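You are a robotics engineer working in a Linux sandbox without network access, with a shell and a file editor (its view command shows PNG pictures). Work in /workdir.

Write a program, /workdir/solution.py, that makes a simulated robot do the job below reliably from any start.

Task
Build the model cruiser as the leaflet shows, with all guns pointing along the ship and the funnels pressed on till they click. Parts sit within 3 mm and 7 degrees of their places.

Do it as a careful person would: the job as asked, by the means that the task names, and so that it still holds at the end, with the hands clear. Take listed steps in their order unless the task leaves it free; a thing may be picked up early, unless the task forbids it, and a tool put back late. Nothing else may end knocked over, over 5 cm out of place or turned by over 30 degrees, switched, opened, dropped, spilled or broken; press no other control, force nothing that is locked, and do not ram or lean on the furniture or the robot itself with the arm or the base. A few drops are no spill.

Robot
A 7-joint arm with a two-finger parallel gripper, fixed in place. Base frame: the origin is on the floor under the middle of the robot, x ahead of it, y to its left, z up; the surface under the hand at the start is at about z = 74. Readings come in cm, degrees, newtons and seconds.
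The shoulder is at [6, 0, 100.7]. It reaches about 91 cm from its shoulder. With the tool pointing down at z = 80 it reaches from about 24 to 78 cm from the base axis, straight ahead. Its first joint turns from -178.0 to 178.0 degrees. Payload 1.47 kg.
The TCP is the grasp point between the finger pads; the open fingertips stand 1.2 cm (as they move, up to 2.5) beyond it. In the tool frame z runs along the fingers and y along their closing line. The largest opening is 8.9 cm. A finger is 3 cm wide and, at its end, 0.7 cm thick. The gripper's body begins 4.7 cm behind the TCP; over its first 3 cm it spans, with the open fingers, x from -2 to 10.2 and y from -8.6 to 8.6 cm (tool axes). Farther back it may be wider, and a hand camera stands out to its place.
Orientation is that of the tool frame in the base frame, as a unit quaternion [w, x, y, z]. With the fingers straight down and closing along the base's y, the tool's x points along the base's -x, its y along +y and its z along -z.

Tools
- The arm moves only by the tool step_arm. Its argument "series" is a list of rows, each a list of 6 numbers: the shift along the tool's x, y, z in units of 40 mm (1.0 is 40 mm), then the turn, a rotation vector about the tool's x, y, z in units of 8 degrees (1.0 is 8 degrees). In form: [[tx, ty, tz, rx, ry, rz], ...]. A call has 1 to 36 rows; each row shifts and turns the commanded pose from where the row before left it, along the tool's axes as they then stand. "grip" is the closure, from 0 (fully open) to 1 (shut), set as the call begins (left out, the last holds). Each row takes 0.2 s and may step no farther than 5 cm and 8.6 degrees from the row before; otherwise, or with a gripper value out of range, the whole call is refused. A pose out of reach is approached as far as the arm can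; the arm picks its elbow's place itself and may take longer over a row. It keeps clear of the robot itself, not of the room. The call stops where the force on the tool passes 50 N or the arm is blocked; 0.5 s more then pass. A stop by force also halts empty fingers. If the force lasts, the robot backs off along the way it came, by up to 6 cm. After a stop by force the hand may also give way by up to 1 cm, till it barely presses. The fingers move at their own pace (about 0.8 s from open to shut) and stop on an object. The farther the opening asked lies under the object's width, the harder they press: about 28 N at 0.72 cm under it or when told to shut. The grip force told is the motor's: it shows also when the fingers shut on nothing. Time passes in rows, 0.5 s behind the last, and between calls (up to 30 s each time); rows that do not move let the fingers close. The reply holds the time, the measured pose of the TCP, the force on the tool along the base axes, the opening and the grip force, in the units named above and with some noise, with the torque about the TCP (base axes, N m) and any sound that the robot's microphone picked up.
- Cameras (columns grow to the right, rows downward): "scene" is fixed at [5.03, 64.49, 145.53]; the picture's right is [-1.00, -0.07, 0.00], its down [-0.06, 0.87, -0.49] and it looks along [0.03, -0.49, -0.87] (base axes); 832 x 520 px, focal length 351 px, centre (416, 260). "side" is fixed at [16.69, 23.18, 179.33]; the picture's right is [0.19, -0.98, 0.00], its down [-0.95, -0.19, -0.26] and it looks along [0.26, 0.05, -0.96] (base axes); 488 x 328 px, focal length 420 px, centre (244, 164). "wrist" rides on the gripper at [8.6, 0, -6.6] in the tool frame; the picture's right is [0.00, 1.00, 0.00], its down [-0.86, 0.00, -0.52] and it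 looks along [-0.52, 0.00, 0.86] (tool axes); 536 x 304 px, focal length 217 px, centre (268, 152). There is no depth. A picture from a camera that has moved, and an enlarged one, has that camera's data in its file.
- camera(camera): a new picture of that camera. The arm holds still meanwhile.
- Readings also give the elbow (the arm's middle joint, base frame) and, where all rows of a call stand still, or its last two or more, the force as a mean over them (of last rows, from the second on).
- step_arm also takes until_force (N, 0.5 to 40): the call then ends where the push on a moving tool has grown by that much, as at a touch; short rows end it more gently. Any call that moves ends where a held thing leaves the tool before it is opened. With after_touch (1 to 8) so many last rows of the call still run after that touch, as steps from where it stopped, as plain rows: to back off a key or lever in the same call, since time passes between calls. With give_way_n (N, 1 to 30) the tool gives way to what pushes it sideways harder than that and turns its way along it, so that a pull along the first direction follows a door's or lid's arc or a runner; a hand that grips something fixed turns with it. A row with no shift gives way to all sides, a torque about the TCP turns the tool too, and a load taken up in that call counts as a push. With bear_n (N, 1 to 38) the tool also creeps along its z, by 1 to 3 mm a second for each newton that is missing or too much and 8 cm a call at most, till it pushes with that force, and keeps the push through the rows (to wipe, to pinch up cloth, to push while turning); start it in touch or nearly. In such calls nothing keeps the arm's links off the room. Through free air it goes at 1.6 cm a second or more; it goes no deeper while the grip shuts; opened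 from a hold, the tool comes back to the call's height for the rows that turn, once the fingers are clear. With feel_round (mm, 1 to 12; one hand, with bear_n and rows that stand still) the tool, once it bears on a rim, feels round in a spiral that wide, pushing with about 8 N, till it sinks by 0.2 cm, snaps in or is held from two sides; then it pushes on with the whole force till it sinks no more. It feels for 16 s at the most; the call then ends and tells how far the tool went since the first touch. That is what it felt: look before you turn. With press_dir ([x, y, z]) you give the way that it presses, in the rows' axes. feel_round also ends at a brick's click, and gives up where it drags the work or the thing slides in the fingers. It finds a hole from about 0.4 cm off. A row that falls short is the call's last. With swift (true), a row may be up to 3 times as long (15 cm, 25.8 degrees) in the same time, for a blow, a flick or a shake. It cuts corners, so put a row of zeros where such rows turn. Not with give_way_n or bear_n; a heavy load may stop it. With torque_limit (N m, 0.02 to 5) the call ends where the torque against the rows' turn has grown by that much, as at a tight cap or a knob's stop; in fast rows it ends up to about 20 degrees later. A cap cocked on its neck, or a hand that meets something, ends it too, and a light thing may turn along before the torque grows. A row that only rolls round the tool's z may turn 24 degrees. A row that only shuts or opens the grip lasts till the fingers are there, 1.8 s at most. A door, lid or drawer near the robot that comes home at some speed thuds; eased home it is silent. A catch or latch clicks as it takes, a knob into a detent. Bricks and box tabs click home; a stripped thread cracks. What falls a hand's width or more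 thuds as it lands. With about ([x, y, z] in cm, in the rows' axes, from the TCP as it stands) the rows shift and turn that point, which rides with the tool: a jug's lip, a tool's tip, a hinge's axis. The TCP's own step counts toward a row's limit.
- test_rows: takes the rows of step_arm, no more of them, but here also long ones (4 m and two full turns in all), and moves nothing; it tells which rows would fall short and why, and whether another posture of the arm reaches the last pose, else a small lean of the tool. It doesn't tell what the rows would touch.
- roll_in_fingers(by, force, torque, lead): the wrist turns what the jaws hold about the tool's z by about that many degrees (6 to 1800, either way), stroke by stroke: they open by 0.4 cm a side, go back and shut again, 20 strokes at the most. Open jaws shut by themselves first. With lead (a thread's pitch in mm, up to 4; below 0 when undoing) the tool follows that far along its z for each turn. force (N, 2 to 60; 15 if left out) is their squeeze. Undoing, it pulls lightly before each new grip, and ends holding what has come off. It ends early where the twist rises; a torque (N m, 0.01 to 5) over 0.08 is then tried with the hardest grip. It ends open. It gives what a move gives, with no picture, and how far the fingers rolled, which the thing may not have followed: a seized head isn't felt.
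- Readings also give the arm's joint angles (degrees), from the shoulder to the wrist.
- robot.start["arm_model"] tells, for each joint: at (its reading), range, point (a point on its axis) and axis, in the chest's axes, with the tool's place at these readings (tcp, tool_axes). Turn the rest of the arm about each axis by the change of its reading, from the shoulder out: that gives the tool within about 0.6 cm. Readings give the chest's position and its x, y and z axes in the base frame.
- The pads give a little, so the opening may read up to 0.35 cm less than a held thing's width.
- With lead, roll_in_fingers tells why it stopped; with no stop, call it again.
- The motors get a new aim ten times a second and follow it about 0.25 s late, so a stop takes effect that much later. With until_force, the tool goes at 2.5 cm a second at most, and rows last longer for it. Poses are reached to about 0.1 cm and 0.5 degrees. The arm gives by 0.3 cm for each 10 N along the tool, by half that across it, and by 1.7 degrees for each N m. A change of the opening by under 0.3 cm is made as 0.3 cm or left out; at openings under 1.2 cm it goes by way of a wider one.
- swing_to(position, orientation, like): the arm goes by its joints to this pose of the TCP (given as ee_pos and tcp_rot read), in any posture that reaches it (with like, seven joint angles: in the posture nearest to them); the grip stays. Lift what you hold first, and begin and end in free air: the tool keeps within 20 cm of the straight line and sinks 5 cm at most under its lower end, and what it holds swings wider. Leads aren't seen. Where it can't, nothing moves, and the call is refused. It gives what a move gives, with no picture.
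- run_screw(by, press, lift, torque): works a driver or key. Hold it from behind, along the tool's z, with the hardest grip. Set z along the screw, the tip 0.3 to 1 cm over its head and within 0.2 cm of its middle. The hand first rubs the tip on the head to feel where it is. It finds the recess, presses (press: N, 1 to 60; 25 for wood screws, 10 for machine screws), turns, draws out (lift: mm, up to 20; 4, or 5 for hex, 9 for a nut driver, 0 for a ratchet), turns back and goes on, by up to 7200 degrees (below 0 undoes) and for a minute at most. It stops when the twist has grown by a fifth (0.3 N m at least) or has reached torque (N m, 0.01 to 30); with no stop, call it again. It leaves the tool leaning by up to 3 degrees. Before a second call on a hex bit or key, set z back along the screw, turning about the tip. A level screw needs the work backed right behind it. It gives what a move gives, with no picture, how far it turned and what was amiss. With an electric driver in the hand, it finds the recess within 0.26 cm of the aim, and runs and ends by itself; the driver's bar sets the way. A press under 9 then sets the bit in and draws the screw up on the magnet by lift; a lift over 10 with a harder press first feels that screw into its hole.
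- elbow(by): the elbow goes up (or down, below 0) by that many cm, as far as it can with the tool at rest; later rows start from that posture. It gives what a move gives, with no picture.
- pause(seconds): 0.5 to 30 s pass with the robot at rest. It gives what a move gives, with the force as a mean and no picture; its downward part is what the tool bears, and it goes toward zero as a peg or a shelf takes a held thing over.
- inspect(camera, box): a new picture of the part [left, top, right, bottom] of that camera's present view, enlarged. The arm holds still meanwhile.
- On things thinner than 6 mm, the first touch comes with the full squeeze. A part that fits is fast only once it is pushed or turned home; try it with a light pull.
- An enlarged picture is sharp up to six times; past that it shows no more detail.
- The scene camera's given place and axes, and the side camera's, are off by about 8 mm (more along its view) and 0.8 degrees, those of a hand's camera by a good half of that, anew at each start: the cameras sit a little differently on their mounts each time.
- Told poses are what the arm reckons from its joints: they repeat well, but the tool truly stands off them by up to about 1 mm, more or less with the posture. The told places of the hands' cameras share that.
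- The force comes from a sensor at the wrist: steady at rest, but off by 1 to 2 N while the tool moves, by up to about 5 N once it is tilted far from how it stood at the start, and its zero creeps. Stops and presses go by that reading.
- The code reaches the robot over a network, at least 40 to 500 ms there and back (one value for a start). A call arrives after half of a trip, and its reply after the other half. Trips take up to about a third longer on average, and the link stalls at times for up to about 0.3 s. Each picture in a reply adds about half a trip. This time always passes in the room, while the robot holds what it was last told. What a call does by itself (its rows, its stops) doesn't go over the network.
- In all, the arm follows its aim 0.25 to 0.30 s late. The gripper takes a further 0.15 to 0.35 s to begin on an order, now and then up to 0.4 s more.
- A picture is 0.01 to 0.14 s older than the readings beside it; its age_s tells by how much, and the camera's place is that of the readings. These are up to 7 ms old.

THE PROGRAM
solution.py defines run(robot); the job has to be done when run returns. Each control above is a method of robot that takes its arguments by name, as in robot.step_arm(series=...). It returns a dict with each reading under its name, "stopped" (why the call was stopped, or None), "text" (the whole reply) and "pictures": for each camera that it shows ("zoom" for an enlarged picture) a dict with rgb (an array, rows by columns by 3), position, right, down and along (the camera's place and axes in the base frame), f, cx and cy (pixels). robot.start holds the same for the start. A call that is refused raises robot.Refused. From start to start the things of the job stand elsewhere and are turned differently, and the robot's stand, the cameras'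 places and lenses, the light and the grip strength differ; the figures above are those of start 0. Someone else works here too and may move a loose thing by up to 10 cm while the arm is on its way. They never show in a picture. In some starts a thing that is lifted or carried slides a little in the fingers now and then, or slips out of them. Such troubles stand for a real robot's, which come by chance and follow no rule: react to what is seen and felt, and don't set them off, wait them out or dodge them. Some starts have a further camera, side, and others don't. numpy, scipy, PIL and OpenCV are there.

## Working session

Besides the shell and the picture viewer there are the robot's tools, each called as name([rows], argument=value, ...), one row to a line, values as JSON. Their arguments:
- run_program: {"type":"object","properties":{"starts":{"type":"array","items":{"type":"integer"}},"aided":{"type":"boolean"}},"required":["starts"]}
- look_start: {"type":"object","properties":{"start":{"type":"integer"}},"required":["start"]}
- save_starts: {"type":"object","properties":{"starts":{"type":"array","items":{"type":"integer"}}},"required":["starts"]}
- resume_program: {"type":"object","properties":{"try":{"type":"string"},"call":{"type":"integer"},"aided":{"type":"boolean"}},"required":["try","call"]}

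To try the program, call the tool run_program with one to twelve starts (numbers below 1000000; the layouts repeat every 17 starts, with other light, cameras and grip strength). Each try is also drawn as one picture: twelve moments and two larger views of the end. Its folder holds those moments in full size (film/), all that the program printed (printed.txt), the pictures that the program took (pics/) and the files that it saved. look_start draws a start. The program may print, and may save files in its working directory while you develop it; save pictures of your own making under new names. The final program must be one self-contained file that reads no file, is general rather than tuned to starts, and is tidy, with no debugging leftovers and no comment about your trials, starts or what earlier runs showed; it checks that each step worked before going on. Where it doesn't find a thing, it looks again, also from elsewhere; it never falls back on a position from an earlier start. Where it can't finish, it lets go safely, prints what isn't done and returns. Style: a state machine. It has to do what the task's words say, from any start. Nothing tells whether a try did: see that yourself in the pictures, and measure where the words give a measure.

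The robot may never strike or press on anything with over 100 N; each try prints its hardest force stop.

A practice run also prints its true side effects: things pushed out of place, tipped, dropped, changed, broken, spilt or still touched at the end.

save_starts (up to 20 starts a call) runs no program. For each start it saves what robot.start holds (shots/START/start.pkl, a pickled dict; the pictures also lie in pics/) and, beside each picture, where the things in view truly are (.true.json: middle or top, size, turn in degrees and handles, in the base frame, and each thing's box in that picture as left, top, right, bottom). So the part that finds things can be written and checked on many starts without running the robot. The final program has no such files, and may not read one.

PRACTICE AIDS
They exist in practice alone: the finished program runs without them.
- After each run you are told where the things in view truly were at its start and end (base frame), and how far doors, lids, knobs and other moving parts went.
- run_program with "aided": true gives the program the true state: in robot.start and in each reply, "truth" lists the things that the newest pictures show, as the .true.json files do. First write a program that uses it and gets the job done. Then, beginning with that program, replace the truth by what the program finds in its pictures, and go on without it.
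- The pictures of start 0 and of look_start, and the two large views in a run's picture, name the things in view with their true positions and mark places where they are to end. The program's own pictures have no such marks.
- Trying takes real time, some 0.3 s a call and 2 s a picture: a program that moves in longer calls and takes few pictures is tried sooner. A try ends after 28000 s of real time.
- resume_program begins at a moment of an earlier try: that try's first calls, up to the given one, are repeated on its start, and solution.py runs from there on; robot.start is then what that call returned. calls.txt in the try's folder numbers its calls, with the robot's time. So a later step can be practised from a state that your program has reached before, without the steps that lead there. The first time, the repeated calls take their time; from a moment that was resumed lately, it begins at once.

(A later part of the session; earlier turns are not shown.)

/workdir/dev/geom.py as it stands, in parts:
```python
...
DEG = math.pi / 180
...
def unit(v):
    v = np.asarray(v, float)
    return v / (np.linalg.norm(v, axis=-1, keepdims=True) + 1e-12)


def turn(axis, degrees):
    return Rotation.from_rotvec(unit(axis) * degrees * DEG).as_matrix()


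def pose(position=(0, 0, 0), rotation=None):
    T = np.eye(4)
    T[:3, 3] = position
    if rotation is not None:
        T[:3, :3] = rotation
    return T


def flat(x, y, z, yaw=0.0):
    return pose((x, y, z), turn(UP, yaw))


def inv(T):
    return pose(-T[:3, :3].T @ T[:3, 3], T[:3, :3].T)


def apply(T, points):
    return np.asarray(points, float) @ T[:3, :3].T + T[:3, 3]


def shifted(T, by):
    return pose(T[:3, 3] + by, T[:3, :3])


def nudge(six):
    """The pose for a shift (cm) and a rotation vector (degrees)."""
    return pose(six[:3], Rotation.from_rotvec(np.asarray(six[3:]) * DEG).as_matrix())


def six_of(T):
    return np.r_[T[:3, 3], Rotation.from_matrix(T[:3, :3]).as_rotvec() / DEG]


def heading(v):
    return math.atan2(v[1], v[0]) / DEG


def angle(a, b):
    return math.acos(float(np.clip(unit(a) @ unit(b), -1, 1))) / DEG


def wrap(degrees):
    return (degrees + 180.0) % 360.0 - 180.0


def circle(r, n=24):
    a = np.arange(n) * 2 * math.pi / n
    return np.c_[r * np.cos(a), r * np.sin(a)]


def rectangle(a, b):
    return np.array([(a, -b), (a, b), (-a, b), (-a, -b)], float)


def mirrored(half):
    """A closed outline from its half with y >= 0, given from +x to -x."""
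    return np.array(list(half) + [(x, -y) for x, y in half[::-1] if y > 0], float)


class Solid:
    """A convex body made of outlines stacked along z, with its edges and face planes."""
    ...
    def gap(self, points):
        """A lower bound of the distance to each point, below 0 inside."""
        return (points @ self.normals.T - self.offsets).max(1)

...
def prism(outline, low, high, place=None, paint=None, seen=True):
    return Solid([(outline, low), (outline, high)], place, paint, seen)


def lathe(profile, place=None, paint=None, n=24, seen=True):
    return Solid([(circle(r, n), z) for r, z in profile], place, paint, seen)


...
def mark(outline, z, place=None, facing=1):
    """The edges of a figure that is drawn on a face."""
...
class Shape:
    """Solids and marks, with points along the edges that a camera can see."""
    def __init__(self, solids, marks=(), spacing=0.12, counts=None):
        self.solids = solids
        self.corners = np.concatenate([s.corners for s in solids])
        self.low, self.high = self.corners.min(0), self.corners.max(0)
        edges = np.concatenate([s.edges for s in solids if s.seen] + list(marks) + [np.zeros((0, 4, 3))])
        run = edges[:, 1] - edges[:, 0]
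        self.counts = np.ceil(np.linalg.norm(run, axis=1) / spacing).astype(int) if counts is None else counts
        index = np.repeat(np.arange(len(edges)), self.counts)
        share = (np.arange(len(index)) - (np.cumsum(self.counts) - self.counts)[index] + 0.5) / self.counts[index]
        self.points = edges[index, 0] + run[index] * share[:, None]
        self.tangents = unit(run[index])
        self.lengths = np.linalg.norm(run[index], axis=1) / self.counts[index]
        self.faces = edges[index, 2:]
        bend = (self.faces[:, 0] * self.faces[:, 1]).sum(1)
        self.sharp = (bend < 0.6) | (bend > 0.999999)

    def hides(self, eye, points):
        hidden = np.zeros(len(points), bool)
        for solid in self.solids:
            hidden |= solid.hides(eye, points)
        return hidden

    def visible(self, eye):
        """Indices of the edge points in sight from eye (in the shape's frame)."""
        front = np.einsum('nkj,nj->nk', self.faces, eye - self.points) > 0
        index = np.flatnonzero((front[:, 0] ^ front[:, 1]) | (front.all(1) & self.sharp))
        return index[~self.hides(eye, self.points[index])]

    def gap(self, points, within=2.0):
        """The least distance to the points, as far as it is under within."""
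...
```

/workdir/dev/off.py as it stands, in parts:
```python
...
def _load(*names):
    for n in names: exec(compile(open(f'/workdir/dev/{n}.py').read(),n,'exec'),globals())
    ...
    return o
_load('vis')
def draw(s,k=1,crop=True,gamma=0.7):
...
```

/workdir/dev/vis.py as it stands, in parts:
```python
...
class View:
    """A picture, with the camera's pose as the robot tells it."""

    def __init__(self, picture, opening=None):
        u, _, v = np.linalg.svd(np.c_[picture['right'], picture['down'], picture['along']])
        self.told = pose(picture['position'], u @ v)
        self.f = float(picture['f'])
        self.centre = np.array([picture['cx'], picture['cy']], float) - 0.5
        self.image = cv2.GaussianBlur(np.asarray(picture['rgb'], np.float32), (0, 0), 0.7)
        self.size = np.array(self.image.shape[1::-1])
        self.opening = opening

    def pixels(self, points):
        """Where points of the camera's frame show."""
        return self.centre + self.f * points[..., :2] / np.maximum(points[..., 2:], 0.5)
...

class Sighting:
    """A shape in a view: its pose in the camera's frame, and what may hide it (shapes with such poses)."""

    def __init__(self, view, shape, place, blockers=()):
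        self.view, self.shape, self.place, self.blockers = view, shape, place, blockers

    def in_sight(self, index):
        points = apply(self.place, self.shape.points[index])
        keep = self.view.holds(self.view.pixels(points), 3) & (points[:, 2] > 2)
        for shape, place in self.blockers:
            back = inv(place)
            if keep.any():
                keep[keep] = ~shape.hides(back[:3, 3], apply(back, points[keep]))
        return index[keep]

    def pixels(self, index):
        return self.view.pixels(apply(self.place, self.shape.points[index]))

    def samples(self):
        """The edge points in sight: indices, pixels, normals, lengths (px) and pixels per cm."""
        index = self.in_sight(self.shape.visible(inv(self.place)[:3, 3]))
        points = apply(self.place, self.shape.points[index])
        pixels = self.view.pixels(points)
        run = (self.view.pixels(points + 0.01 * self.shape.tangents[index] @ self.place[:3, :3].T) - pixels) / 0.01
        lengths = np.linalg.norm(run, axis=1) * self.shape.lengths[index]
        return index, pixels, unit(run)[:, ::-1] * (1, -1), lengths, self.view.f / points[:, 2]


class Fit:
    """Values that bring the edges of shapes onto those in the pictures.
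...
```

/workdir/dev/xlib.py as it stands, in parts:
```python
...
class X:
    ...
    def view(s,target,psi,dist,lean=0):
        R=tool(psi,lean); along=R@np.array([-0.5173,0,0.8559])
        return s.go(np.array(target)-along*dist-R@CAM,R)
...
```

View /workdir/v/m.png

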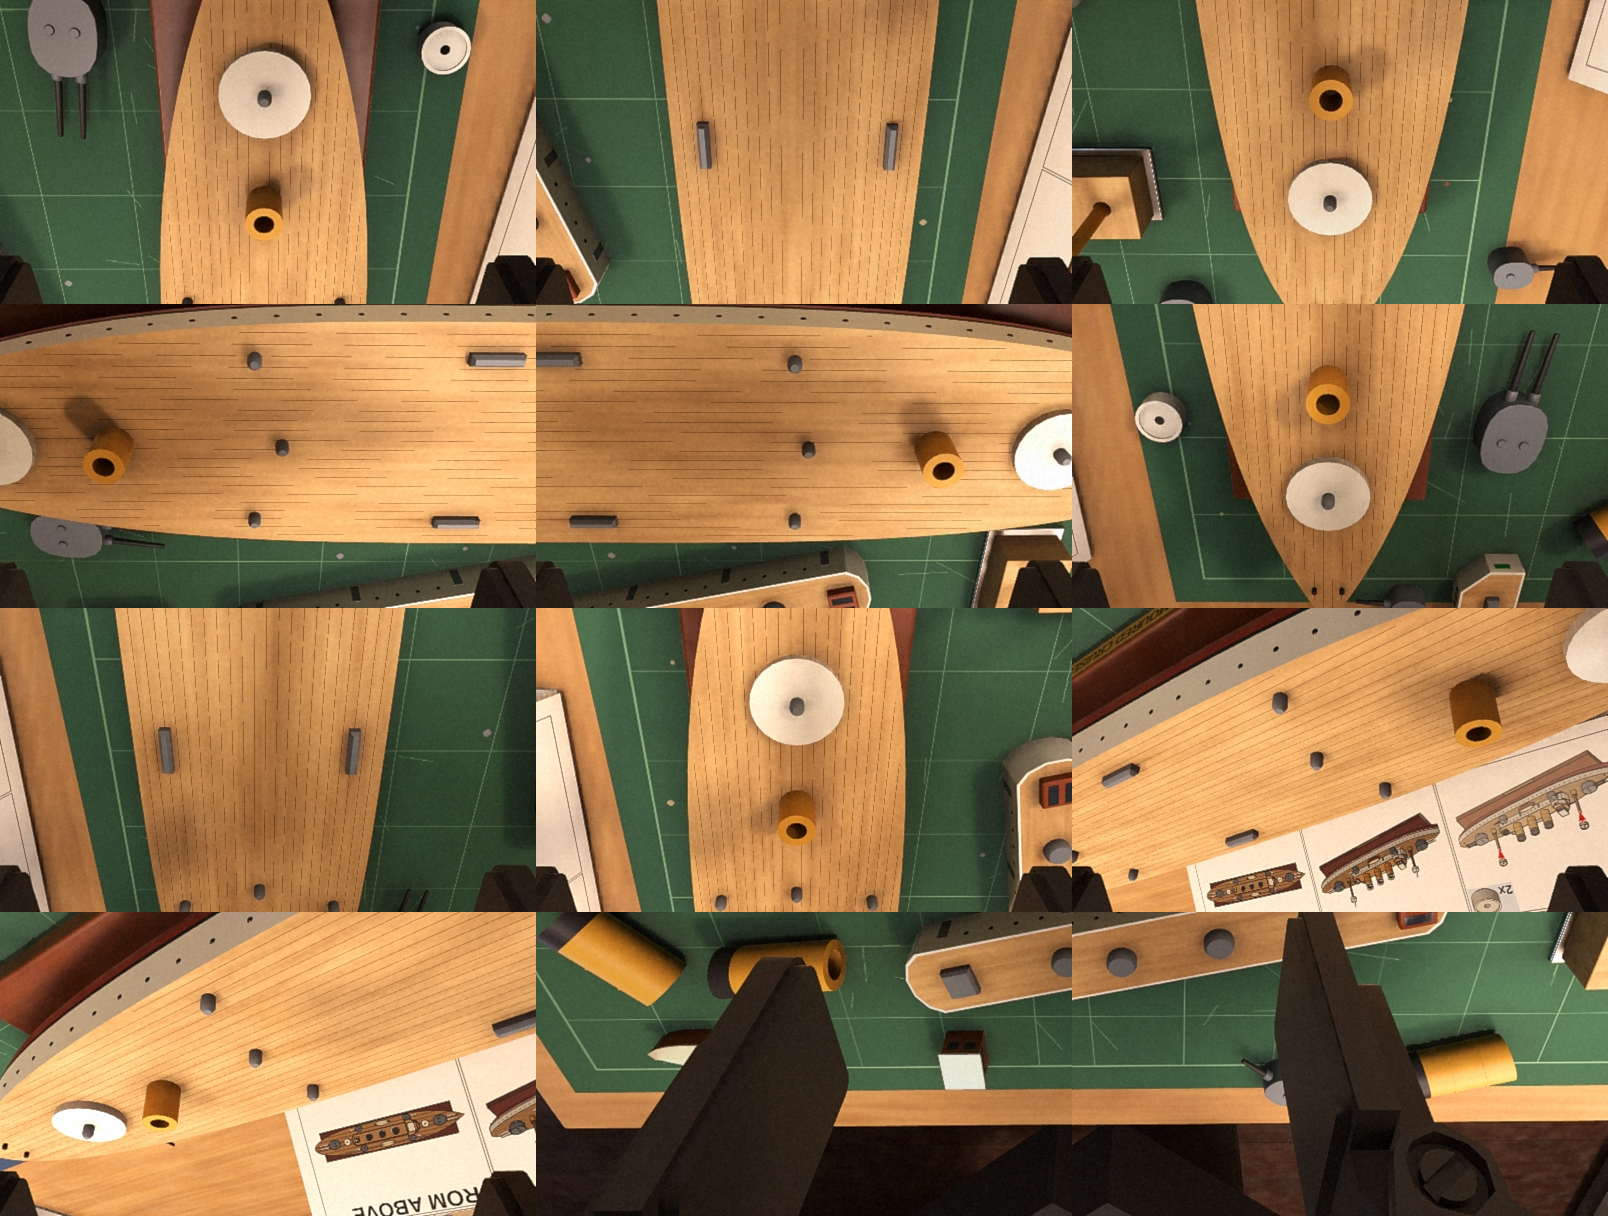

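```bash
cd /workdir && cat > dev/head.py <<'E'
import functools
import itertools
import math
from collections import namedtuple

import cv2
import numpy as np
from scipy import fft, ndimage, spatial
from scipy.spatial.transform import Rotation

E
cat > dev/models.py <<'E'
# ---------------------------------------------------------------- the kit
# A part's frame has its origin in the middle of its foot, z up and x toward the stern.

TABLE = 74.0
DECK = 7.0  # above the table

# Where the pads may close: the closing line's heading, its middle (x, y), the width there,
# the range of z that they may touch, and how much worse it is than the plainest grip.
Grip = namedtuple('Grip', 'heading middle width span cost')

# folds: in how many turns about z the part looks the same; lead: the height of what it goes onto.
Kind = namedtuple('Kind', 'name shape grips folds lead')


def oval(a, b):
    points = circle(1.0, 16).round(9)
    return np.sign(points) * np.abs(points) ** 0.8 * (a, b)


def stud(a, b, low, high, chamfer, place=None):
    return Solid([(rectangle(a, b), 0), (rectangle(a, b), low), (rectangle(a - chamfer, b - chamfer), high)],
                 place, 'grey')


def peg(x, y, z=0.0):
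    return lathe([(0.24, 0), (0.24, 0.4), (0.125, 0.6)], pose((x, y, z)), 'grey', 12)


def all_round(width, span):
    return [Grip(a, (0, 0), width, span, 0.0) for a in range(0, 180, 15)]


def turret(name, a, b, height, guns, gun_height, mantlet, muzzle, slants):
    body = oval(a, b)
    solids = [prism(body, 0, height, paint='grey')]
    for y in guns:
        gun = pose((0, y, gun_height), turn((0, 1, 0), -88))
        solids += [lathe([(0.3, a - 0.1), (0.24, mantlet)], gun, n=12),
                   lathe([(0.18, mantlet), (0.125, muzzle)], gun, n=12),
                   lathe([(0.21, 0), (0.21, 0.16)], pose((0.2, y, height)), n=12)]
    grips = [Grip(90, (0, 0), 2 * b, (0, height), 0.0),
             Grip(0, ((a - muzzle) / 2, 0), a + muzzle, (gun_height - 0.3, height), 5.0)]
    for slant, cost in slants:
        width = np.ptp(body @ (math.sin(slant * DEG), math.cos(slant * DEG)))
        grips += [Grip(90 + side * slant, (0, 0), width, (0, height), cost) for side in (-1, 1)]
    return Kind(name, Shape(solids), grips, 1, 0.6)


def lifeboat():
    quarter = [(2.66, 0), (2.12, 0.41), (1.46, 0.635), (0.71, 0.77)]
    rim = mirrored(quarter + [(0, 0.81)] + [(-x, y) for x, y in quarter[::-1]])
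    solids = [prism(rim * (0.98, 0.97), 0, 1.15, paint='brown'),
              Solid([(rim, 1.15), (rim, 1.22), (rim * (0.77, 0.06), 1.49)], paint='white')]
    grips = [Grip(90, (0, 0), 1.6, (0, 1.2), 0.0), Grip(0, (0, 0), 5.3, (0, 1.2), 3.0)]
    return Kind('lifeboat', Shape(solids), grips, 2, 0.4)


def deckhouse():
    def outline(inset):
        end = [(11.17 - inset, 0.55 - 0.3 * inset), (10.79 - 0.7 * inset, 1.25 - 0.65 * inset),
               (10.19 - 0.45 * inset, 1.94 - inset)]
        return mirrored(end + [(-x, y) for x, y in end[::-1]])

    solids = [prism(outline(0), 0, 2.19, paint='wood'), stud(0.7, 0.8, 0.35, 0.5, 0.1, pose((-8.6, 0, 2.19))),
              prism(rectangle(0.76, 0.9), 0, 0.56, pose((9.65, 0, 2.19)))]
    solids += [lathe([(0.69, 0), (0.69, 0.44), (0.58, 0.6)], pose((x, 0, 2.19)), 'grey') for x in FUNNEL_SEATS]
    grips = [Grip(90, (x, 0), 3.88, (0, 2.19), 0.15 * abs(x)) for x in (0, -4.7, 4.7)]
    return Kind('deckhouse', Shape(solids, [mark(outline(0.138), 2.19)], 0.2), grips, 1, 0.6)


def bridge():
    def outline(inset):
        return mirrored([(1.6 - inset, 2.6 - inset), (-0.4 + 0.42 * inset, 2.6 - inset),
                         (-1.9 + inset, 1.0 - 0.42 * inset)])

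    solids = [prism(outline(0), 0, 1.59, paint='wood'), stud(0.4, 0.7, 0.35, 0.5, 0.1, pose((0, 0, 1.59)))]
    grips = [Grip(0, (-0.15, 0), 3.5, (0, 1.59), 0.0), Grip(90, (0.4, 0), 5.2, (0, 1.59), 0.3)]
    return Kind('bridge', Shape(solids, [mark(outline(0.138), 1.59)]), grips, 1, 0.5)


def wheelhouse():
    solids = [prism(rectangle(1.0, 1.3), 0, 1.6, paint='brown'),
              prism(rectangle(1.08, 1.38), 1.6, 1.7, paint='white')]
    grips = [Grip(0, (0, 0), 2.14, (0, 1.7), 0.0), Grip(90, (0, 0), 2.74, (0, 1.7), 0.2)]
    return Kind('wheelhouse', Shape(solids), grips, 2, 0.5)


def funnel():
    solids = [lathe([(1.2, 0), (1.2, 4.4)], paint='yellow', n=32),
              lathe([(1.24, 4.4), (1.24, 5.4)], paint='black', n=32)]
    marks = [mark(circle(0.73), 0, facing=-1), mark(circle(1.04), 5.4)]
    return Kind('funnel', Shape(solids, marks), all_round(2.4, (2.0, 4.4)), 24, 0.6)


def mast():
    solids = [lathe([(0.24, 0), (0.345, 0.2), (0.345, 8.2)], paint='yellow', n=16),
              lathe([(0.19, 8.2), (0.19, 11.6), (0.07, 12.2)], paint='black', n=16)]
    return Kind('mast', Shape(solids), all_round(0.69, (5.8, 8.2)), 24, 1.6)


def lookout_tub():
    solids = [lathe([(0.77, 0), (1.1, 0.22), (1.1, 1.23)], paint='white')]
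    marks = [mark(circle(0.95), 1.23), mark(circle(0.235, 12), 0, facing=-1)]
    return Kind('lookout tub', Shape(solids, marks), all_round(2.15, (0.22, 1.23)), 24, 4.0)


def hull():
    half = [(25.1, 0), (24.9, 0.55), (24.5, 1.02), (24, 1.43), (23, 2.02), (22, 2.47), (21, 2.82), (20, 3.13),
            (18, 3.58), (16, 3.91), (14, 4.15), (12, 4.33), (8, 4.53), (4, 4.61), (0, 4.62), (-4, 4.6),
            (-8, 4.47), (-10, 4.33), (-12, 4.14), (-14, 3.85), (-16, 3.47), (-18, 2.98), (-20, 2.36),
            (-21, 1.99), (-22, 1.58), (-23, 1.13), (-24, 0.62), (-25.1, 0)]
    solids = [prism(mirrored(half), -DECK, 0, paint='wood', seen=False), box((-20.5, -5.2, -DECK), (21, 5.2, 1 - DECK)),
              peg(-7, 0), peg(8.5, 0)]
    marks = [mark(mirrored(half), 0)]
    for side in (-1, 1):
        solids += [peg(-8, 3.3 * side), peg(8, 3.3 * side), peg(17.6 * side, 0, 0.4),
                   stud(0.9, 0.21, 0.28, 0.4, 0.1, pose((0, 3.4 * side, 0))),
                   lathe([(1.6, 0), (1.6, 0.4)], pose((17.6 * side, 0, 0)), 'white', 32),
                   lathe([(0.7, 0), (0.7, 1.6)], pose((13.1 * side, 0, 0)), 'yellow')]
        marks.append(mark(circle(0.365), 1.6, pose((13.1 * side, 0, 0))))
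    return Kind('hull', Shape(solids, marks, 0.25), [], 1, 0)


def holder():
    solids = [prism(rectangle(2.1, 4.35), 0, 0.3), prism(rectangle(1.8, 4.0), 0.3, 2.5, paint='wood')]
    return Kind('mast holder', Shape(solids, spacing=0.2), [], 2, 0)


FUNNEL_SEATS = (-3.5, 1.0, 5.5)
FUNNEL_LYING = 1.125  # the height of its axis
MAST_HOLES = (pose((0, -2.4, 0.4)), pose((0, 2.4, 0.4)))
SMALL_TURRET = turret('small turret', 1.1, 0.95, 1.45, [0], 0.85, 1.5, 3.2, [(28, 1.5)])
TWIN_TURRET = turret('twin turret', 1.9, 1.5, 1.67, [-0.55, 0.55], 0.96, 2.3, 5.19, [(26, 2.5)])
LIFEBOAT, DECKHOUSE, BRIDGE, WHEELHOUSE = lifeboat(), deckhouse(), bridge(), wheelhouse()
FUNNEL, MAST, TUB, HULL, HOLDER = funnel(), mast(), lookout_tub(), hull(), holder()

# The leaflet's steps: each seat is a kind of part, the seat or hull that it stands on, and where.
Seat = namedtuple('Seat', 'name kind base offset')
SEATS = [
    Seat('fore small turret, port', SMALL_TURRET, 'hull', flat(-8, -3.3, 0)),
    Seat('fore small turret, starboard', SMALL_TURRET, 'hull', flat(-8, 3.3, 0)),
    Seat('aft small turret, port', SMALL_TURRET, 'hull', flat(8, -3.3, 0, 180)),
    Seat('aft small turret, starboard', SMALL_TURRET, 'hull', flat(8, 3.3, 0, 180)),
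    Seat('port lifeboat', LIFEBOAT, 'hull', flat(0, -3.4, 0)),
    Seat('starboard lifeboat', LIFEBOAT, 'hull', flat(0, 3.4, 0)),
    Seat('fore twin turret', TWIN_TURRET, 'hull', flat(-17.6, 0, 0.4)),
    Seat('aft twin turret', TWIN_TURRET, 'hull', flat(17.6, 0, 0.4, 180)),
    Seat('deckhouse', DECKHOUSE, 'hull', flat(0, 0, 0)),
    Seat('bridge', BRIDGE, 'deckhouse', flat(-8.6, 0, 2.19)),
    Seat('wheelhouse', WHEELHOUSE, 'bridge', flat(0, 0, 1.59)),
    Seat('fore funnel', FUNNEL, 'deckhouse', flat(FUNNEL_SEATS[0], 0, 2.19)),
    Seat('middle funnel', FUNNEL, 'deckhouse', flat(FUNNEL_SEATS[1], 0, 2.19)),
    Seat('aft funnel', FUNNEL, 'deckhouse', flat(FUNNEL_SEATS[2], 0, 2.19)),
    Seat('fore mast', MAST, 'hull', flat(-13.1, 0, 0)),
    Seat('aft mast', MAST, 'hull', flat(13.1, 0, 0)),
    Seat('fore lookout tub', TUB, 'fore mast', flat(0, 0, 8.2)),
    Seat('aft lookout tub', TUB, 'aft mast', flat(0, 0, 8.2)),
]


E
cat > dev/kin.py <<'E'
# ---------------------------------------------------------------- the arm's build

SHOULDER = np.array([6.0, 0.0, 100.7])
UPPER_ARM, FOREARM = math.hypot(5.25, 29.3), math.hypot(7.75, 34.25)
FOREARM_KINK = math.atan2(7.75, 34.25)
WRIST_OFFSET, HAND_LENGTH = 7.6, 24.68
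WIDEST = 8.88
PAD_HALF, PAD_LENGTH = 1.5, 3.9
CAMERA = pose((8.6, 0, -6.6), np.array([[0, -0.8559, -0.5173], [1, 0, 0], [0, -0.5173, 0.8559]]))


def fingertip(opening):
    """How far the fingertips stand beyond the TCP."""
    return math.sqrt(5.5 ** 2 - (opening / 2 - 0.89) ** 2) - 3.0


@functools.lru_cache(None)
def hand_shape(tenths):
    """The gripper and its camera in the tool's frame, for an opening in tenths of a cm."""
    inner, tip = tenths / 20, fingertip(tenths / 10)
    solids = [box((-2.6, -5.4, -4.5), (2.6, 5.4, -8)), box((-5.8, -5.5, -7.5), (4, 5.5, -16)),
              box((7.4, -1.8, -6.0), (10.9, 1.8, -10.2)), box((3.5, -1.8, -9), (10, 1.8, -13)),
              lathe([(4.3, -26), (4.3, -16)], n=8, seen=False)]
    for side in (-1, 1):
        def slab(half, near, far):
            low, high = sorted((side * near, side * far))
            return rectangle(half, (high - low) / 2) + (0, (high + low) / 2)

        solids += [prism(slab(PAD_HALF, inner, inner + 0.7), tip - PAD_LENGTH, tip, seen=False),
                   prism(slab(0.85, inner + 0.5, inner + 1.25), tip - 4.0, tip - 0.55, seen=False),
                   Solid([(slab(1.5, 1.0, inner * 0.75 + 5.6), -5.6), (slab(1.5, inner, inner * 0.75 + 5.6), -4.0),
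                          (slab(1.5, inner, inner + 2.0), tip - 3.9)], seen=False)]
    return Shape(solids)


def hand(opening):
    return hand_shape(int(round(10 * min(max(opening, 0), WIDEST))))


class Posture:
    """The arm with its elbow up, for a stack of tool poses; strain is infinite where it cannot do it."""

    def __init__(self, poses):
        poses = np.asarray(poses).reshape(-1, 4, 4)
        along = poses[:, :3, 2]
        self.flange = poses[:, :3, 3] - HAND_LENGTH * along
        forearm = unit((self.flange - SHOULDER) * (1, 1, 0))
        for _ in range(8):
            offset = unit(forearm - (forearm * along).sum(1, keepdims=True) * along)
            self.wrist = self.flange - WRIST_OFFSET * offset
            reach = self.wrist - SHOULDER
            out = unit(reach * (1, 1, 0))
            self.stretch = np.linalg.norm(reach, axis=1)
            rise = np.arcsin(reach[:, 2] / self.stretch)
            upper, fore = (np.arccos(((a * a - b * b + self.stretch ** 2) / (2 * a * self.stretch)).clip(-1, 1))
                           for a, b in ((UPPER_ARM, FOREARM), (FOREARM, UPPER_ARM)))
            slope = rise - fore - FOREARM_KINK
            forearm = unit(forearm + out * np.cos(slope)[:, None] + UP * np.sin(slope)[:, None])
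        self.elbow = SHOULDER + UPPER_ARM * (out * np.cos(rise + upper)[:, None] + UP * np.sin(rise + upper)[:, None])
        hinge, pitch = np.cross(UP, out), unit(np.cross(forearm, along))
        shoulder = math.pi / 2 - rise - upper - math.atan2(5.25, 29.3)
        self.joints = np.stack([
            np.arctan2(out[:, 1], out[:, 0]), shoulder, 0 * rise, math.pi / 2 - slope - shoulder,
            np.arctan2((np.cross(hinge, pitch) * forearm).sum(1), (hinge * pitch).sum(1)),
            np.arccos((forearm * along).sum(1).clip(-1, 1)),
            np.arctan2((poses[:, :3, 0] * pitch).sum(1) * -1, -(poses[:, :3, 1] * pitch).sum(1))], 1) / DEG
        fold, roll, bend, twist = np.abs(self.joints[:, 3:]).T
        self.lean = np.arccos((-along[:, 2]).clip(-1, 1)) / DEG
        limits = [(self.stretch, 61.5, 64.3), (fold, 155, 172), (roll, 55, 95), (-bend, -40, -18), (twist, 135, 166)]
        self.strain = sum(np.where(value > most, np.inf, 1.5 * ((value - easy) / (most - easy)).clip(0) ** 2)
                          for value, easy, most in limits)


def hand_pose(position, psi, lean=0.0):
    """The tool pointing down, its camera looking toward the heading psi, tipped camera-up by lean."""
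    return pose(position, turn(UP, psi) @ np.diag([-1.0, 1, -1]) @ turn((0, 1, 0), lean))


def polar(T):
    """A tool pose as bearing, radius, height, lean (two numbers) and twist, all about the shoulder."""
    out = T[:3, 3] - SHOULDER
    bearing = heading(out)
    R = turn(UP, -bearing) @ T[:3, :3]
    lean = unit(np.cross(-UP, R[:, 2])) * angle(-UP, R[:, 2])
    level = Rotation.from_rotvec(-lean * DEG).as_matrix() @ R
    return np.array([bearing, math.hypot(*out[:2]), T[2, 3], lean[0], lean[1], heading(level[:, 0])])


def from_polar(values):
    bearing, radius, height, lean_x, lean_y, twist = values
    about = turn(UP, bearing)
    lean = Rotation.from_rotvec(np.array([lean_x, lean_y, 0]) * DEG).as_matrix()
    return pose(SHOULDER * (1, 1, 0) + about @ (radius, 0, height), about @ lean @ turn(UP, twist) @ np.diag([1.0, -1, -1]))


E
cat > /tmp/a.py <<'E'
exec(open('/workdir/dev/off.py').read())
_load('models','kin')
for s in range(17):
    st=pickle.load(open(f'shots/{s}/start.pkl','rb'))
    q=st['tcp_rot']; T=pose(st['ee_pos'],Rotation.from_quat([q[1],q[2],q[3],q[0]]).as_matrix())
    P=Posture(T); print(s,np.array(st['joint angles']),P.joints[0].round(1),polar(T).round(1),abs(from_polar(polar(T))-T).max().round(5))
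T=hand_pose((50,0,90),180,20); print(T, (T@CAMERA)[:3,2],Posture(T).joints,polar(T))
E
python3 /tmp/a.py; cat dev/e1.py | head -40
```

```text
0 [  95.4  -29.5  -74.1  110.2  -28.8   80.  -150.9] [   5.9   -4.6    0.   111.8   -0.    72.9 -174. ] [  5.9  45.5 102.9   0.   -0.  174. ] 0.0
1 [  52.7    3.8    0.4   91.2    0.    85.  -126.9] [  53.1    3.8    0.    91.3    0.    85.  -126.9] [ 53.1  49.6 109.6   0.   -0.  126.9] 0.0
2 [  71.2  -23.7   -0.6  117.6   -0.3   86.2 -109.4] [  70.4  -23.7    0.   117.6   -0.    86.2 -109.7] [ 70.4  35.3 110.4  -0.    0.1 109.7] 0.0
3 [  72.3  -14.3   -0.4  118.4   -0.1   76.  -108. ] [  71.9  -14.3    0.   118.4    0.    76.  -108.1] [ 71.9  40.6 104.9   0.   -0.  108.1] 0.0
4 [  56.     3.3    0.3  105.3    0.    71.4 -123.7] [  56.3    3.2    0.   105.3    0.    71.5 -123.7] [ 56.3  49.4 101.4   0.   -0.  123.7] 0.0
5 [  61.1  -22.8  -24.   117.    -9.1   84.  -140.3] [  30.8  -20.4    0.   117.1    0.1   83.2 -149.2] [ 30.9  37.3 109.    0.1  -0.1 149.1] 0.0
6 [  76.5    1.3    0.5  107.     0.    71.7 -103. ] [  77.     1.3    0.   107.     0.    71.8 -103. ] [ 77.   48.5 101.8   0.   -0.  103. ] 0.0
7 [  69.1  -33.5  -31.1  120.7  -16.6   88.9 -137.3] [  25.1  -27.1    0.   121.3    0.    85.8 -154.9] [ 25.1  33.7 109.7   0.   -0.  154.9] 0.0
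8 [  48.8  -13.4  -14.   120.4   -3.4   72.6 -143.8] [  33.3  -13.     0.   120.5   -0.    72.5 -146.8] [ 33.3  41.1 102.8   0.   -0.  146.8] 0.0
9 [  80.4  -39.9  -52.9  110.   -30.9   95.8 -148.5] [   1.8  -17.7    0.   112.1    0.    85.6 -178.2] [  1.8  38.4 110.6   0.   -0.  178.2] 0.0
10 [  51.6  -20.6    0.7  123.2    0.3   77.4 -127.9] [  52.5  -20.6    0.   123.2    0.1   77.5 -127.6] [ 52.5  37.3 105.4   0.1  -0.1 127.5] 0.0
11 [  66.8  -20.2   -0.7  122.3   -0.3   78.  -113.8] [  66.   -20.3    0.   122.3    0.    78.  -114. ] [ 66.   37.5 105.8   0.   -0.  114. ] 0.0
12 [  86.8  -44.7  -50.1  125.   -32.7   87.8 -132.2] [  16.1  -23.6    0.   127.2   -0.    76.4 -163.8] [ 16.1  35.8 104.4   0.   -0.  163.8] 0.0
13 [  54.7  -19.5    0.4  120.6    0.1   78.9 -124.9] [  55.3  -19.5    0.   120.6   -0.    78.9 -124.7] [ 55.3  37.9 106.4   0.   -0.  124.7] 0.0
14 [  77.5  -45.6  -42.6  116.2  -29.4   99.4 -140.4] [   7.1  -27.3    0.   118.4   -0.    88.8 -172.8] [  7.1  33.3 111.6  -0.   -0.1 172.8] 0.0
15 [  79.4  -20.6   -0.1  127.5    0.    73.1 -100.7] [  79.3  -20.6    0.   127.5    0.    73.1 -100.7] [ 79.3  37.2 102.7   0.   -0.  100.7] 0.0
16 [  52.3   -1.9    1.1  109.5    0.    72.4 -126.7] [  53.4   -2.     0.   109.6    0.    72.5 -126.7] [ 53.4  46.8 102.5   0.   -0.  126.7] 0.0
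[[ 0.94  -0.     0.342 50.   ]
 [-0.    -1.    -0.     0.   ]
 [ 0.342  0.    -0.94  90.   ]
 [ 0.     0.     0.     1.   ]] [-0.193  0.    -0.981] [[  0.    -11.191   0.    148.401  -0.     22.975   0.   ]] [  0.  44.  90.  -0. -20.  -0.]
def run(robot):
    x=X(robot)
    c=robot.start['pictures']['scene']['position']
    H=np.array([47.15,46.7,0]); ax=np.array([0.7071,-0.7071,0]); n=np.array([0.7071,0.7071,0])
    x.go([45,20,108],tool(-30))
    def shot(name,p,psi,d,k,lean=0,hop=None):
        if hop: 
            x.go([x.p[0],x.p[1],hop]); x.go([p[0]*.9,p[1]*.9,hop],tool(psi,0))
        x.view(p,psi,d,lean); r=x.zoom(p,k); x.log.append(name)
    x.go([45,30,105],tool(-45))
    for psi,lean in ((-45,-5),(-135,0),(-225,0),(10,25)):
        x.go([42,42,102],tool(psi if psi<0 else -90)); x.go([42,42,102],tool(psi))
        for a in (-15.5,-7.7,0,8.2,15.5):
            shot('hull',H+ax*a+[0,0,81.5],psi,19,2.4,lean)
    x.go([40,40,102],tool(-30))
    P={'small':[32.9,24.4,74.7],'wheel':[24.3,35,74.9],'boat':[15.1,45.4,74.7],'funnel':[23.6,43.2,75],'twin':[29.1,52.1,74.8],'bridge':[19.7,61,75],'tub':[57.6,6.8,74.7]}
    P['tub']=[66.3,12.1,74.6]; P['funnel']=[39.9,17.0,75]
    for k,p in P.items():
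        kk={'twin':3.2,'tub':6,'wheel':5}.get(k,4.2)
        az=np.degrees(np.arctan2(p[1],p[0]-6))
        shot(k,p,az-160,20,kk,-28,97); shot(k,p,az-80,20,kk,-10); shot(k,p,az-40,22,kk,32)
    # fingers against the deck
    x.go([x.p[0],x.p[1],100]); x.go([44,44,92],tool(-135))
    for g in (0,0.5,0.8):
        r=x.take(robot.step_arm(series=[[0]*6]*5,grip=g)); print(r['gripper_width'])
        for s in (-1,1): x.zoom(x.p+x.R@[0,s*(r['gripper_width']/2+.5),0.3],3); x.log.append('finger')
    for nm,p,a,off,w in (('small',[32.9,24.4],-87,1.05,1.9),('twin',[29.1,52.1],128,1.6,3.0)):
        g=np.array([p[0]+off*np.cos(a*D),p[1]+off*np.sin(a*D),76.75]); psi=a%180-180
        x.go([x.p[0],x.p[1],95]); x.go([g[0],g[1],95],tool(psi),grip=1-(w+1.4)/8.88)
        x.go(g+[0,0,2]); x.go(g,step=1)
        r=x.take(robot.step_arm(series=[[0]*6]*5,grip=min(1,1-(w-0.8)/8.88))); print(nm,r['gripper_width'],r['gripper_force'])
        x.zoom(g-[0,0,2],3);x.log.append('held')
        x.go([g[0],g[1],98])
        q=np.array([14,50,126.]); v=c-q; az=np.degrees(np.arctan2(v[1],v[0])); el=np.degrees(np.arctan2(v[2],np.hypot(v[0],v[1])))
        x.go([20,46,108],tool(az-180,-20))
        x.go(q,tool(az-180,-90-el+4))
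        x.zoomfix('scene',x.p+x.R[:,2]*2.5,4);x.log.append('under')
        x.go([20,46,108],tool(az-180,-20))
        x.go([g[0],g[1],98],tool(psi))
        x.go(g+[0,0,1]); x.go(g,step=1)
```

```bash
cd /workdir && python3 - <<'E'
s=open('dev/kin.py').read()
s=s.replace("np.arctan2((poses[:, :3, 0] * pitch).sum(1) * -1, -(poses[:, :3, 1] * pitch).sum(1))","np.arctan2(-(poses[:, :3, 0] * pitch).sum(1), -(poses[:, :3, 1] * pitch).sum(1))")
open('dev/kin.py','w').write(s)
s=open('dev/vis.py').read()
s=s.replace('''    """A picture, with the camera's pose as the robot tells it."""

    def __init__(self, picture, opening=None):
        u, _, v = np.linalg.svd(np.c_[picture['right'], picture['down'], picture['along']])
        self.told = pose(picture['position'], u @ v)
''','''    """A picture, with the camera's pose as told and as corrected, and the hand that shows in it."""

    def __init__(self, picture, mount=np.eye(4), opening=None):
        u, _, v = np.linalg.svd(np.c_[picture['right'], picture['down'], picture['along']])
        self.told = pose(picture['position'], u @ v)
        self.camera = self.told @ mount
        self.fingers = [] if opening is None else [(hand(opening), inv(CAMERA @ mount))]
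''')
s=s.replace("        self.opening = opening\n","")
s=s.replace('''

class Sighting:''','''
    def sighting(self, shape, place, others=()):
        back = inv(self.camera)
        return Sighting(self, shape, back @ place, self.fingers + [(t.shape, back @ t.place) for t in others])

    def unhidden(self, things):
        """A mask of the pixels that neither the hand nor these things take up."""
        mask = np.ones(self.image.shape[:2], np.uint8)
        for shape, place in self.fingers + [(t.shape, inv(self.camera) @ t.place) for t in things]:
            for solid in shape.solids:
                corners = apply(place, solid.corners)
                if corners[:, 2].min() > 0.5:
                    cv2.fillConvexPoly(mask, cv2.convexHull(self.pixels(corners).round().astype(np.int32)), 0)
        return mask


class Sighting:''')
s+='''

class Finder:
    """Looks for shapes in a view by the directions of their edges, on level planes over a region."""

    LAYER = 0.4

    def __init__(self, view, frame, low, high, scale, known=()):
        self.view, self.frame, self.low, self.scale = view, frame, np.array(low, float), scale
        self.size = [fft.next_fast_len(int(n)) for n in (np.array(high) - low)[::-1] * scale]
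        self.grid = self.low + np.moveaxis(np.indices(self.size)[::-1], 0, -1) / scale
        self.mask = cv2.erode(view.unhidden(known), np.ones((5, 5), np.uint8), borderValue=0)
        self.fields = {}

    def field(self, layer):
        """The spectrum of the edges' doubled angles on one plane."""
        if layer not in self.fields:
            plane = np.dstack([self.grid, np.full(self.size, layer * self.LAYER)])
            points = apply(inv(self.view.camera) @ self.frame, plane)
            pixels = self.view.pixels(points).astype(np.float32)
            usable = (cv2.remap(self.mask, pixels, None, cv2.INTER_NEAREST) > 0) & (points[..., 2] > 2)
            depth = np.median(points[usable][:, 2]) if usable.any() else 1e3
            picture = cv2.GaussianBlur(self.view.image, (0, 0), max(0.3, 0.4 * self.view.f / depth / self.scale))
            level = np.sqrt(cv2.remap(picture, pixels, None, cv2.INTER_LINEAR, borderMode=cv2.BORDER_REPLICATE))
            down, across = np.gradient(level, axis=(0, 1))
            real, imaginary, energy = (cv2.GaussianBlur(a.sum(2), (0, 0), 0.7) for a in
                                       (across ** 2 - down ** 2, 2 * across * down, across ** 2 + down ** 2))
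            field = (real + 1j * imaginary) / (energy + 0.25) * usable
            self.fields[layer] = fft.fft2(field.astype(np.complex64))
        return self.fields[layer]

    def best(self, shape, rest, yaws, count):
        """The best (score, pose) for a shape that has the pose rest, turned by one of the yaws."""
        index = shape.visible(apply(inv(rest), (0, 0, 1e4)))
        points, run = apply(rest, shape.points[index]), shape.tangents[index] @ rest[:3, :3].T
        weights = -(run[:, 0] + 1j * run[:, 1]) ** 2 * shape.lengths[index]
        weights /= np.abs(weights).sum()
        layers = np.round(points[:, 2] / self.LAYER).astype(int)
        used = [k for k in set(layers) if np.abs(weights[layers == k]).sum() > 0.06]
        layers = np.array(used)[np.abs(layers[:, None] - used).argmin(1)]
        top, top_yaw = np.zeros(self.size, np.float32), np.zeros(self.size)
        for yaw in yaws:
            spin = np.exp(1j * yaw * DEG)
            spots = (points[:, 0] + 1j * points[:, 1]) * spin * self.scale
            cells = np.round([spots.imag, spots.real]).astype(int) % np.array(self.size)[:, None]
            spectrum = 0
            for layer in used:
                template = np.zeros(self.size, np.complex64)
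                np.add.at(template, tuple(cells[:, layers == layer]), weights[layers == layer] * spin ** 2)
                spectrum = spectrum + self.field(layer) * fft.fft2(template).conj()
            score = fft.ifft2(spectrum).real
            top_yaw[score > top] = yaw
            top = np.maximum(top, score)
        peaks = np.argwhere((top == ndimage.maximum_filter(top, int(1.5 * self.scale) | 1)) & (top > 0.1))
        peaks = sorted(map(tuple, peaks), key=lambda cell: -top[cell])[:count]
        return [(float(top[cell]), self.frame @ flat(*self.grid[cell], 0, top_yaw[cell]) @ rest) for cell in peaks]


'''
open('dev/vis.py','w').write(s)
s=open('dev/off.py').read()
s=s.replace("_load('vis')","_load('models','kin','vis')")
open('dev/off.py','w').write(s)
E
echo >> dev/geom.py; echo >> dev/geom.py
cat > /tmp/a.py <<'E'
exec(open('/workdir/dev/off.py').read())
import time
for s in range(17):
    st=pickle.load(open(f'shots/{s}/start.pkl','rb'))
    h=[x for x in json.load(open(f'shots/{s}/pics/000_scene.true.json'))['things'] if x['name']=='cruiser hull'][0]
    out=[];t=time.time()
    for n,p in st['pictures'].items():
        v=View(p,opening=8.8 if n=='wrist' else None)
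        F=Finder(v,np.eye(4),(-30,-100),(120,110),2.0)
        b=F.best(HULL.shape,pose((0,0,TABLE+DECK)),range(0,360,3),2)
        out.append((n,[(round(sc,2),round(float(np.hypot(*(T[:2,3]-h['centre'][:2]))),1),round(wrap(heading(T[:,0])-h['yaw']))) for sc,T in b]))
    print(s,out,round(time.time()-t,1))
E
python3 /tmp/a.py
```

```text
0 [('scene', [(0.7, 0.9, 0), (0.55, 4.0, 180)]), ('wrist', [(0.37, 64.6, 180), (0.37, 61.1, 0)]), ('side', [(0.72, 1.1, 0), (0.57, 4.6, 180)])] 1.6
1 [('scene', [(0.39, 78.7, 9), (0.39, 77.5, 9)]), ('wrist', [(0.58, 0.1, 0), (0.46, 3.6, 180)]), ('side', [(0.65, 0.5, 0), (0.52, 4.0, 180)])] 1.5
2 [('scene', [(0.42, 75.4, 5), (0.42, 74.2, 5)]), ('wrist', [(0.39, 0.7, -178), (0.33, 12.4, -169)]), ('side', [(0.72, 0.6, -1), (0.57, 3.3, 179)])] 1.5
3 [('scene', [(0.69, 0.8, 0), (0.54, 4.3, 180)]), ('wrist', [(0.36, 36.8, 177), (0.36, 1.5, 180)]), ('side', [(0.71, 0.4, 0), (0.55, 3.9, 180)])] 1.5
4 [('scene', [(0.41, 53.5, 159), (0.4, 50.3, -21)]), ('wrist', [(0.54, 0.1, 180), (0.41, 4.2, 0)]), ('side', [(0.59, 0.6, 0), (0.44, 66.1, 180)])] 1.5
5 [('scene', [(0.69, 0.9, 0), (0.54, 4.3, 180)]), ('wrist', [(0.43, 0.4, 0), (0.35, 14.6, -3)]), ('side', [(0.71, 1.1, 0), (0.54, 4.6, 180)])] 1.5
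6 [('scene', [(0.35, 53.3, -19), (0.34, 12.2, -1)]), ('wrist', [(0.36, 0.3, 2), (0.34, 35.5, 2)]), ('side', [(0.67, 1.4, -1), (0.52, 2.9, -178)])] 1.5
7 [('scene', [(0.63, 0.8, 0), (0.47, 3.3, 180)]), ('wrist', [(0.32, 62.2, 180), (0.31, 57.0, 21)]), ('side', [(0.69, 0.8, 0), (0.53, 3.5, 180)])] 1.5
8 [('scene', [(0.7, 1.1, 0), (0.56, 3.4, 180)]), ('wrist', [(0.5, 0.4, 0), (0.37, 3.8, 180)]), ('side', [(0.71, 0.8, 0), (0.56, 4.8, 180)])] 1.6
9 [('scene', [(0.67, 1.0, 0), (0.52, 2.9, 180)]), ('wrist', [(0.4, 61.9, -165), (0.36, 63.3, -174)]), ('side', [(0.73, 1.0, 0), (0.57, 3.3, 180)])] 1.5
10 [('scene', [(0.68, 0.6, 1), (0.55, 3.2, -179)]), ('wrist', [(0.48, 0.1, 1), (0.37, 15.0, 178)]), ('side', [(0.7, 0.4, 1), (0.54, 3.9, -179)])] 1.6
11 [('scene', [(0.69, 2.2, 0), (0.55, 6.1, 180)]), ('wrist', [(0.47, 0.2, 0), (0.37, 37.8, 177)]), ('side', [(0.73, 0.2, 0), (0.57, 4.3, 180)])] 1.6
12 [('scene', [(0.68, 1.5, 0), (0.52, 2.1, 180)]), ('wrist', [(0.34, 43.1, 177), (0.33, 45.1, 180)]), ('side', [(0.72, 0.4, 0), (0.56, 4.2, 180)])] 1.6
13 [('scene', [(0.7, 1.4, 0), (0.55, 3.5, 180)]), ('wrist', [(0.53, 1.4, 0), (0.37, 3.5, 180)]), ('side', [(0.44, 1.1, 0), (0.38, 66.5, 9)])] 1.5
14 [('scene', [(0.68, 1.3, 0), (0.52, 3.3, 180)]), ('wrist', [(0.4, 67.6, 180), (0.39, 60.8, -165)]), ('side', [(0.73, 0.3, 0), (0.57, 4.3, 180)])] 1.5
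15 [('scene', [(0.67, 0.7, 1), (0.52, 3.5, -179)]), ('wrist', [(0.37, 33.2, -86), (0.35, 39.0, 94)]), ('side', [(0.68, 1.1, 1), (0.52, 4.2, -179)])] 1.5
16 [('scene', [(0.46, 2.5, 0), (0.37, 59.7, 6)]), ('wrist', [(0.54, 0.9, 0), (0.46, 47.9, 180)]), ('side', [(0.44, 65.2, 180), (0.44, 63.8, 180)])] 1.5
```

```bash
cd /workdir && python3 - <<'E'
s=open('dev/geom.py').read()
s=s.replace('''        self.sharp = (bend < 0.6) | (bend > 0.999999)
''','''        self.sharp = (bend < 0.6) | (bend > 0.999999)

    @functools.cached_property
    def cloud(self):
        """Points along all edges, for keeping clear of the shape."""
        edges = np.concatenate([s.edges for s in self.solids])
        counts = 2 + (np.linalg.norm(edges[:, 1] - edges[:, 0], axis=1) / 0.3).astype(int)
        points = np.concatenate([np.linspace(e[0], e[1], n) for e, n in zip(edges, counts)])
        return points[np.unique((points / 0.25).round(), axis=0, return_index=True)[1]]
''')
s=s.rstrip('\n')+'''


def gap_between(a, place_a, b, place_b, within):
    """The distance between two placed shapes, as far as it is under within."""
    T = inv(place_a) @ place_b
    least = a.gap(apply(T, b.cloud), within)
    return b.gap(apply(inv(T), a.cloud), least) if least > 0 else least


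'''
open('dev/geom.py','w').write(s)
E
cat > dev/arm.py <<'E'
# ---------------------------------------------------------------- moving

class Arm:
    """The robot's controls in terms of tool poses, with its latest readings."""

    def __init__(self, robot):
        self.robot, self.mount = robot, np.eye(4)
        self.take(robot.start)

    def take(self, reply):
        w, x, y, z = reply['tcp_rot']
        self.pose = pose(reply['ee_pos'], Rotation.from_quat([x, y, z, w]).as_matrix())
        self.opening, self.squeeze = reply['gripper_width'], reply['gripper_force']
        self.force, self.joints = np.array(reply['wrist_force']), np.array(reply['joint angles'])
        self.stopped, self.text = reply.get('stopped'), reply.get('text', '')
        log('   .', self.pose[:3, 3], 'w', self.opening, self.squeeze, 'F', self.force, 'j', self.joints.round(), self.stopped or '', sound(self.text))  #DEV
        return not self.stopped

    def follow(self, poses, **options):
        """Goes through the poses, one a row; False if the call was stopped."""
        for first in range(0, len(poses), 36):
            part = [self.pose] + list(poses[first:first + 36])
            rows = np.array([six_of(inv(a) @ b) for a, b in zip(part, part[1:])]) / (4, 4, 4, 8, 8, 8)
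            for half, most in ((rows[:, :3], 1.24), (rows[:, 3:], 1.07)):
                half /= np.maximum(np.linalg.norm(half, axis=1, keepdims=True) / most, 1)
            if not self.take(self.robot.step_arm(series=rows.tolist(), **options)):
                return False
        return True

    def straight(self, *goals, step=2.0, **options):
        poses, at = [], self.pose
        for goal in goals:
            move = six_of(inv(at) @ goal)
            n = 1 + int(max(np.linalg.norm(move[:3]) / step, np.linalg.norm(move[3:]) / 5))
            poses += [at @ nudge(move * (k + 1) / n) for k in range(n)]
            at = goal
        return self.follow(poses, **options)

    def settle(self, goal, within=0.03, **options):
        """Takes up what is left between the tool and a goal that it has all but reached."""
        for _ in range(3):
            left = six_of(inv(self.pose) @ goal)
            if np.linalg.norm(left[:3]) < within and np.linalg.norm(left[3:]) < 10 * within:
                break
            if not self.straight(goal, **options):
                return False
        return True

    @staticmethod
    def closure(opening):
        return float(np.clip(1 - opening / WIDEST, 0, 1))

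    def set_fingers(self, opening):
        self.take(self.robot.step_arm(series=[[0.0] * 6] * 2, grip=self.closure(opening)))

    def raise_elbow(self):
        if abs(self.joints[2]) > 15:
            try:
                self.take(self.robot.elbow(by=20))
            except self.robot.Refused:
                pass

    def look(self, point=None, width=None):
        """A wrist picture: the whole view, or about width cm of it round a point."""
        if point is None:
            return View(self.robot.camera(camera='wrist')['pictures']['wrist'], self.mount, self.opening)
        whole = self.robot.start['pictures']['wrist']
        size = np.array(whole['rgb'].shape[1::-1], float)
        x, y, z = apply(inv(self.pose @ CAMERA @ self.mount), point)
        half = size / 2 * np.clip(width * whole['f'] / max(z, 1) / size[0], 1 / 6, 1)
        middle = np.clip((whole['cx'], whole['cy']) + whole['f'] * np.array([x, y]) / max(z, 1), half, size - half)
        reply = self.robot.inspect(camera='wrist', box=[*(middle - half).tolist(), *(middle + half).tolist()])
        return View(reply['pictures']['zoom'], self.mount, self.opening)


def joined(*corners):
    """Poses a row apart along straight pieces between polar values."""
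    poses = []
    for a, b in zip(corners, corners[1:]):
        d = b - a
        length = np.linalg.norm([d[0] * DEG * max(a[1], b[1]), d[1], d[2]])
        turning = abs(d[0] + d[5]) + math.hypot(d[3], d[4]) + abs(d[0]) * DEG * math.hypot(*b[3:5])
        if length > 0.02 or turning > 0.1:
            n = 1 + int(max(length / 3.2, turning / 7.5))
            poses += [a + d * share for share in np.r_[0.4, 1:n, n - 0.4, n] / n]
    return poses


E
cat > dev/debug.py <<'E'
import pickle, time, re  #DEV
np.set_printoptions(precision=2, suppress=True, linewidth=200)  #DEV
LOG = open('log.txt', 'w')  #DEV
def log(*a):  #DEV
    print('%6.1f' % time.process_time(), *[round(x, 3) if isinstance(x, float) else x for x in a], file=LOG, flush=True)  #DEV
def sound(t):  #DEV
    return ' | '.join(l for l in t.split('\n') if re.search('sound|hear|click|thud|short|felt|sank', l))  #DEV
E
cat > dev/e2.py <<'E'
def over(point, height, psi, lean):
    T = hand_pose((0, 0, 0), psi, lean)
    return shifted(T, np.array([point[0], point[1], TABLE + height]) - (T @ CAMERA)[:3, 3])

def run(robot):
    arm = Arm(robot); t0=time.time()
    def go(T):
        a = polar(arm.pose); a[5] = -arm.joints[6] + wrap(a[5] + arm.joints[6]); b = polar(T)
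        m = a.copy(); m[2] = max(a[2], b[2])
        arm.follow([from_polar(v) for v in joined(a, m, b)]); log('want', T[:3,3], Posture(T).joints.round(), Posture(T).strain, Posture(T).stretch)
    G = []
    for n, p in robot.start['pictures'].items():
        G += Finder(View(p, opening=8.8 if n == 'wrist' else None), np.eye(4), (-30, -100), (120, 110), 2.0).best(HULL.shape, pose((0, 0, TABLE + DECK)), range(0, 360, 3), 1)
    H = max(G, key=lambda g: g[0])[1]
    az = heading(H[:3, 3] - SHOULDER)
    go(over(H[:3, 3] - 3 * unit((H[:3, 3] - SHOULDER) * (1, 1, 0)), 45, az + 180, 26)); arm.raise_elbow()
    v = arm.look()
    sc, H = Finder(v, np.eye(4), (-30, -100), (120, 110), 2.0).best(HULL.shape, pose((0, 0, TABLE + DECK)), range(0, 360, 3), 1)[0]
    F = Fit(lambda p: [v.sighting(HULL.shape, H @ flat(*p))], [1, 1, .3, 2], [1.2, .6, .4]); H = H @ flat(*F.values); print(sc, F.match, six_of(H))
    for x, y in ((-22, 0), (-22, -20), (1, -20), (24, -20), (24, 0), (1, 0)):
        p = apply(H, (x, y, -DECK))
        go(over(p, 40, heading(H[:, 1]) + 180, 20)); arm.look(p, 50)
    for x, tw, lean in ((-13, -100, 8), (13, -100, 8), (13, 100, 8), (-13, 100, 8)):
        p = apply(H, (x, 0, 0)); T = hand_pose((0, 0, 0), heading(p - SHOULDER) + 180 + tw, lean)
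        C = T @ CAMERA
        go(shifted(T, p - 29 * unit(C[:3, 2] - .2 * C[:3, 1]) - C[:3, 3])); arm.look(p, 30)
    print(time.time()-t0, time.process_time())
E
cat > dev/build.sh <<'E'
#!/bin/bash
# usage: build.sh [final] modules...
cd /workdir/dev
if [ "$1" = final ]; then shift; cat head.py geom.py models.py kin.py vis.py arm.py "$@" | grep -v '#DEV' > ../solution.py
else cat head.py debug.py geom.py models.py kin.py vis.py arm.py "$@" > ../solution.py; fi
python3 -m py_compile ../solution.py && wc -l ../solution.py
E
chmod +x dev/build.sh && dev/build.sh e2.py
```

```text
776 ../solution.py
```

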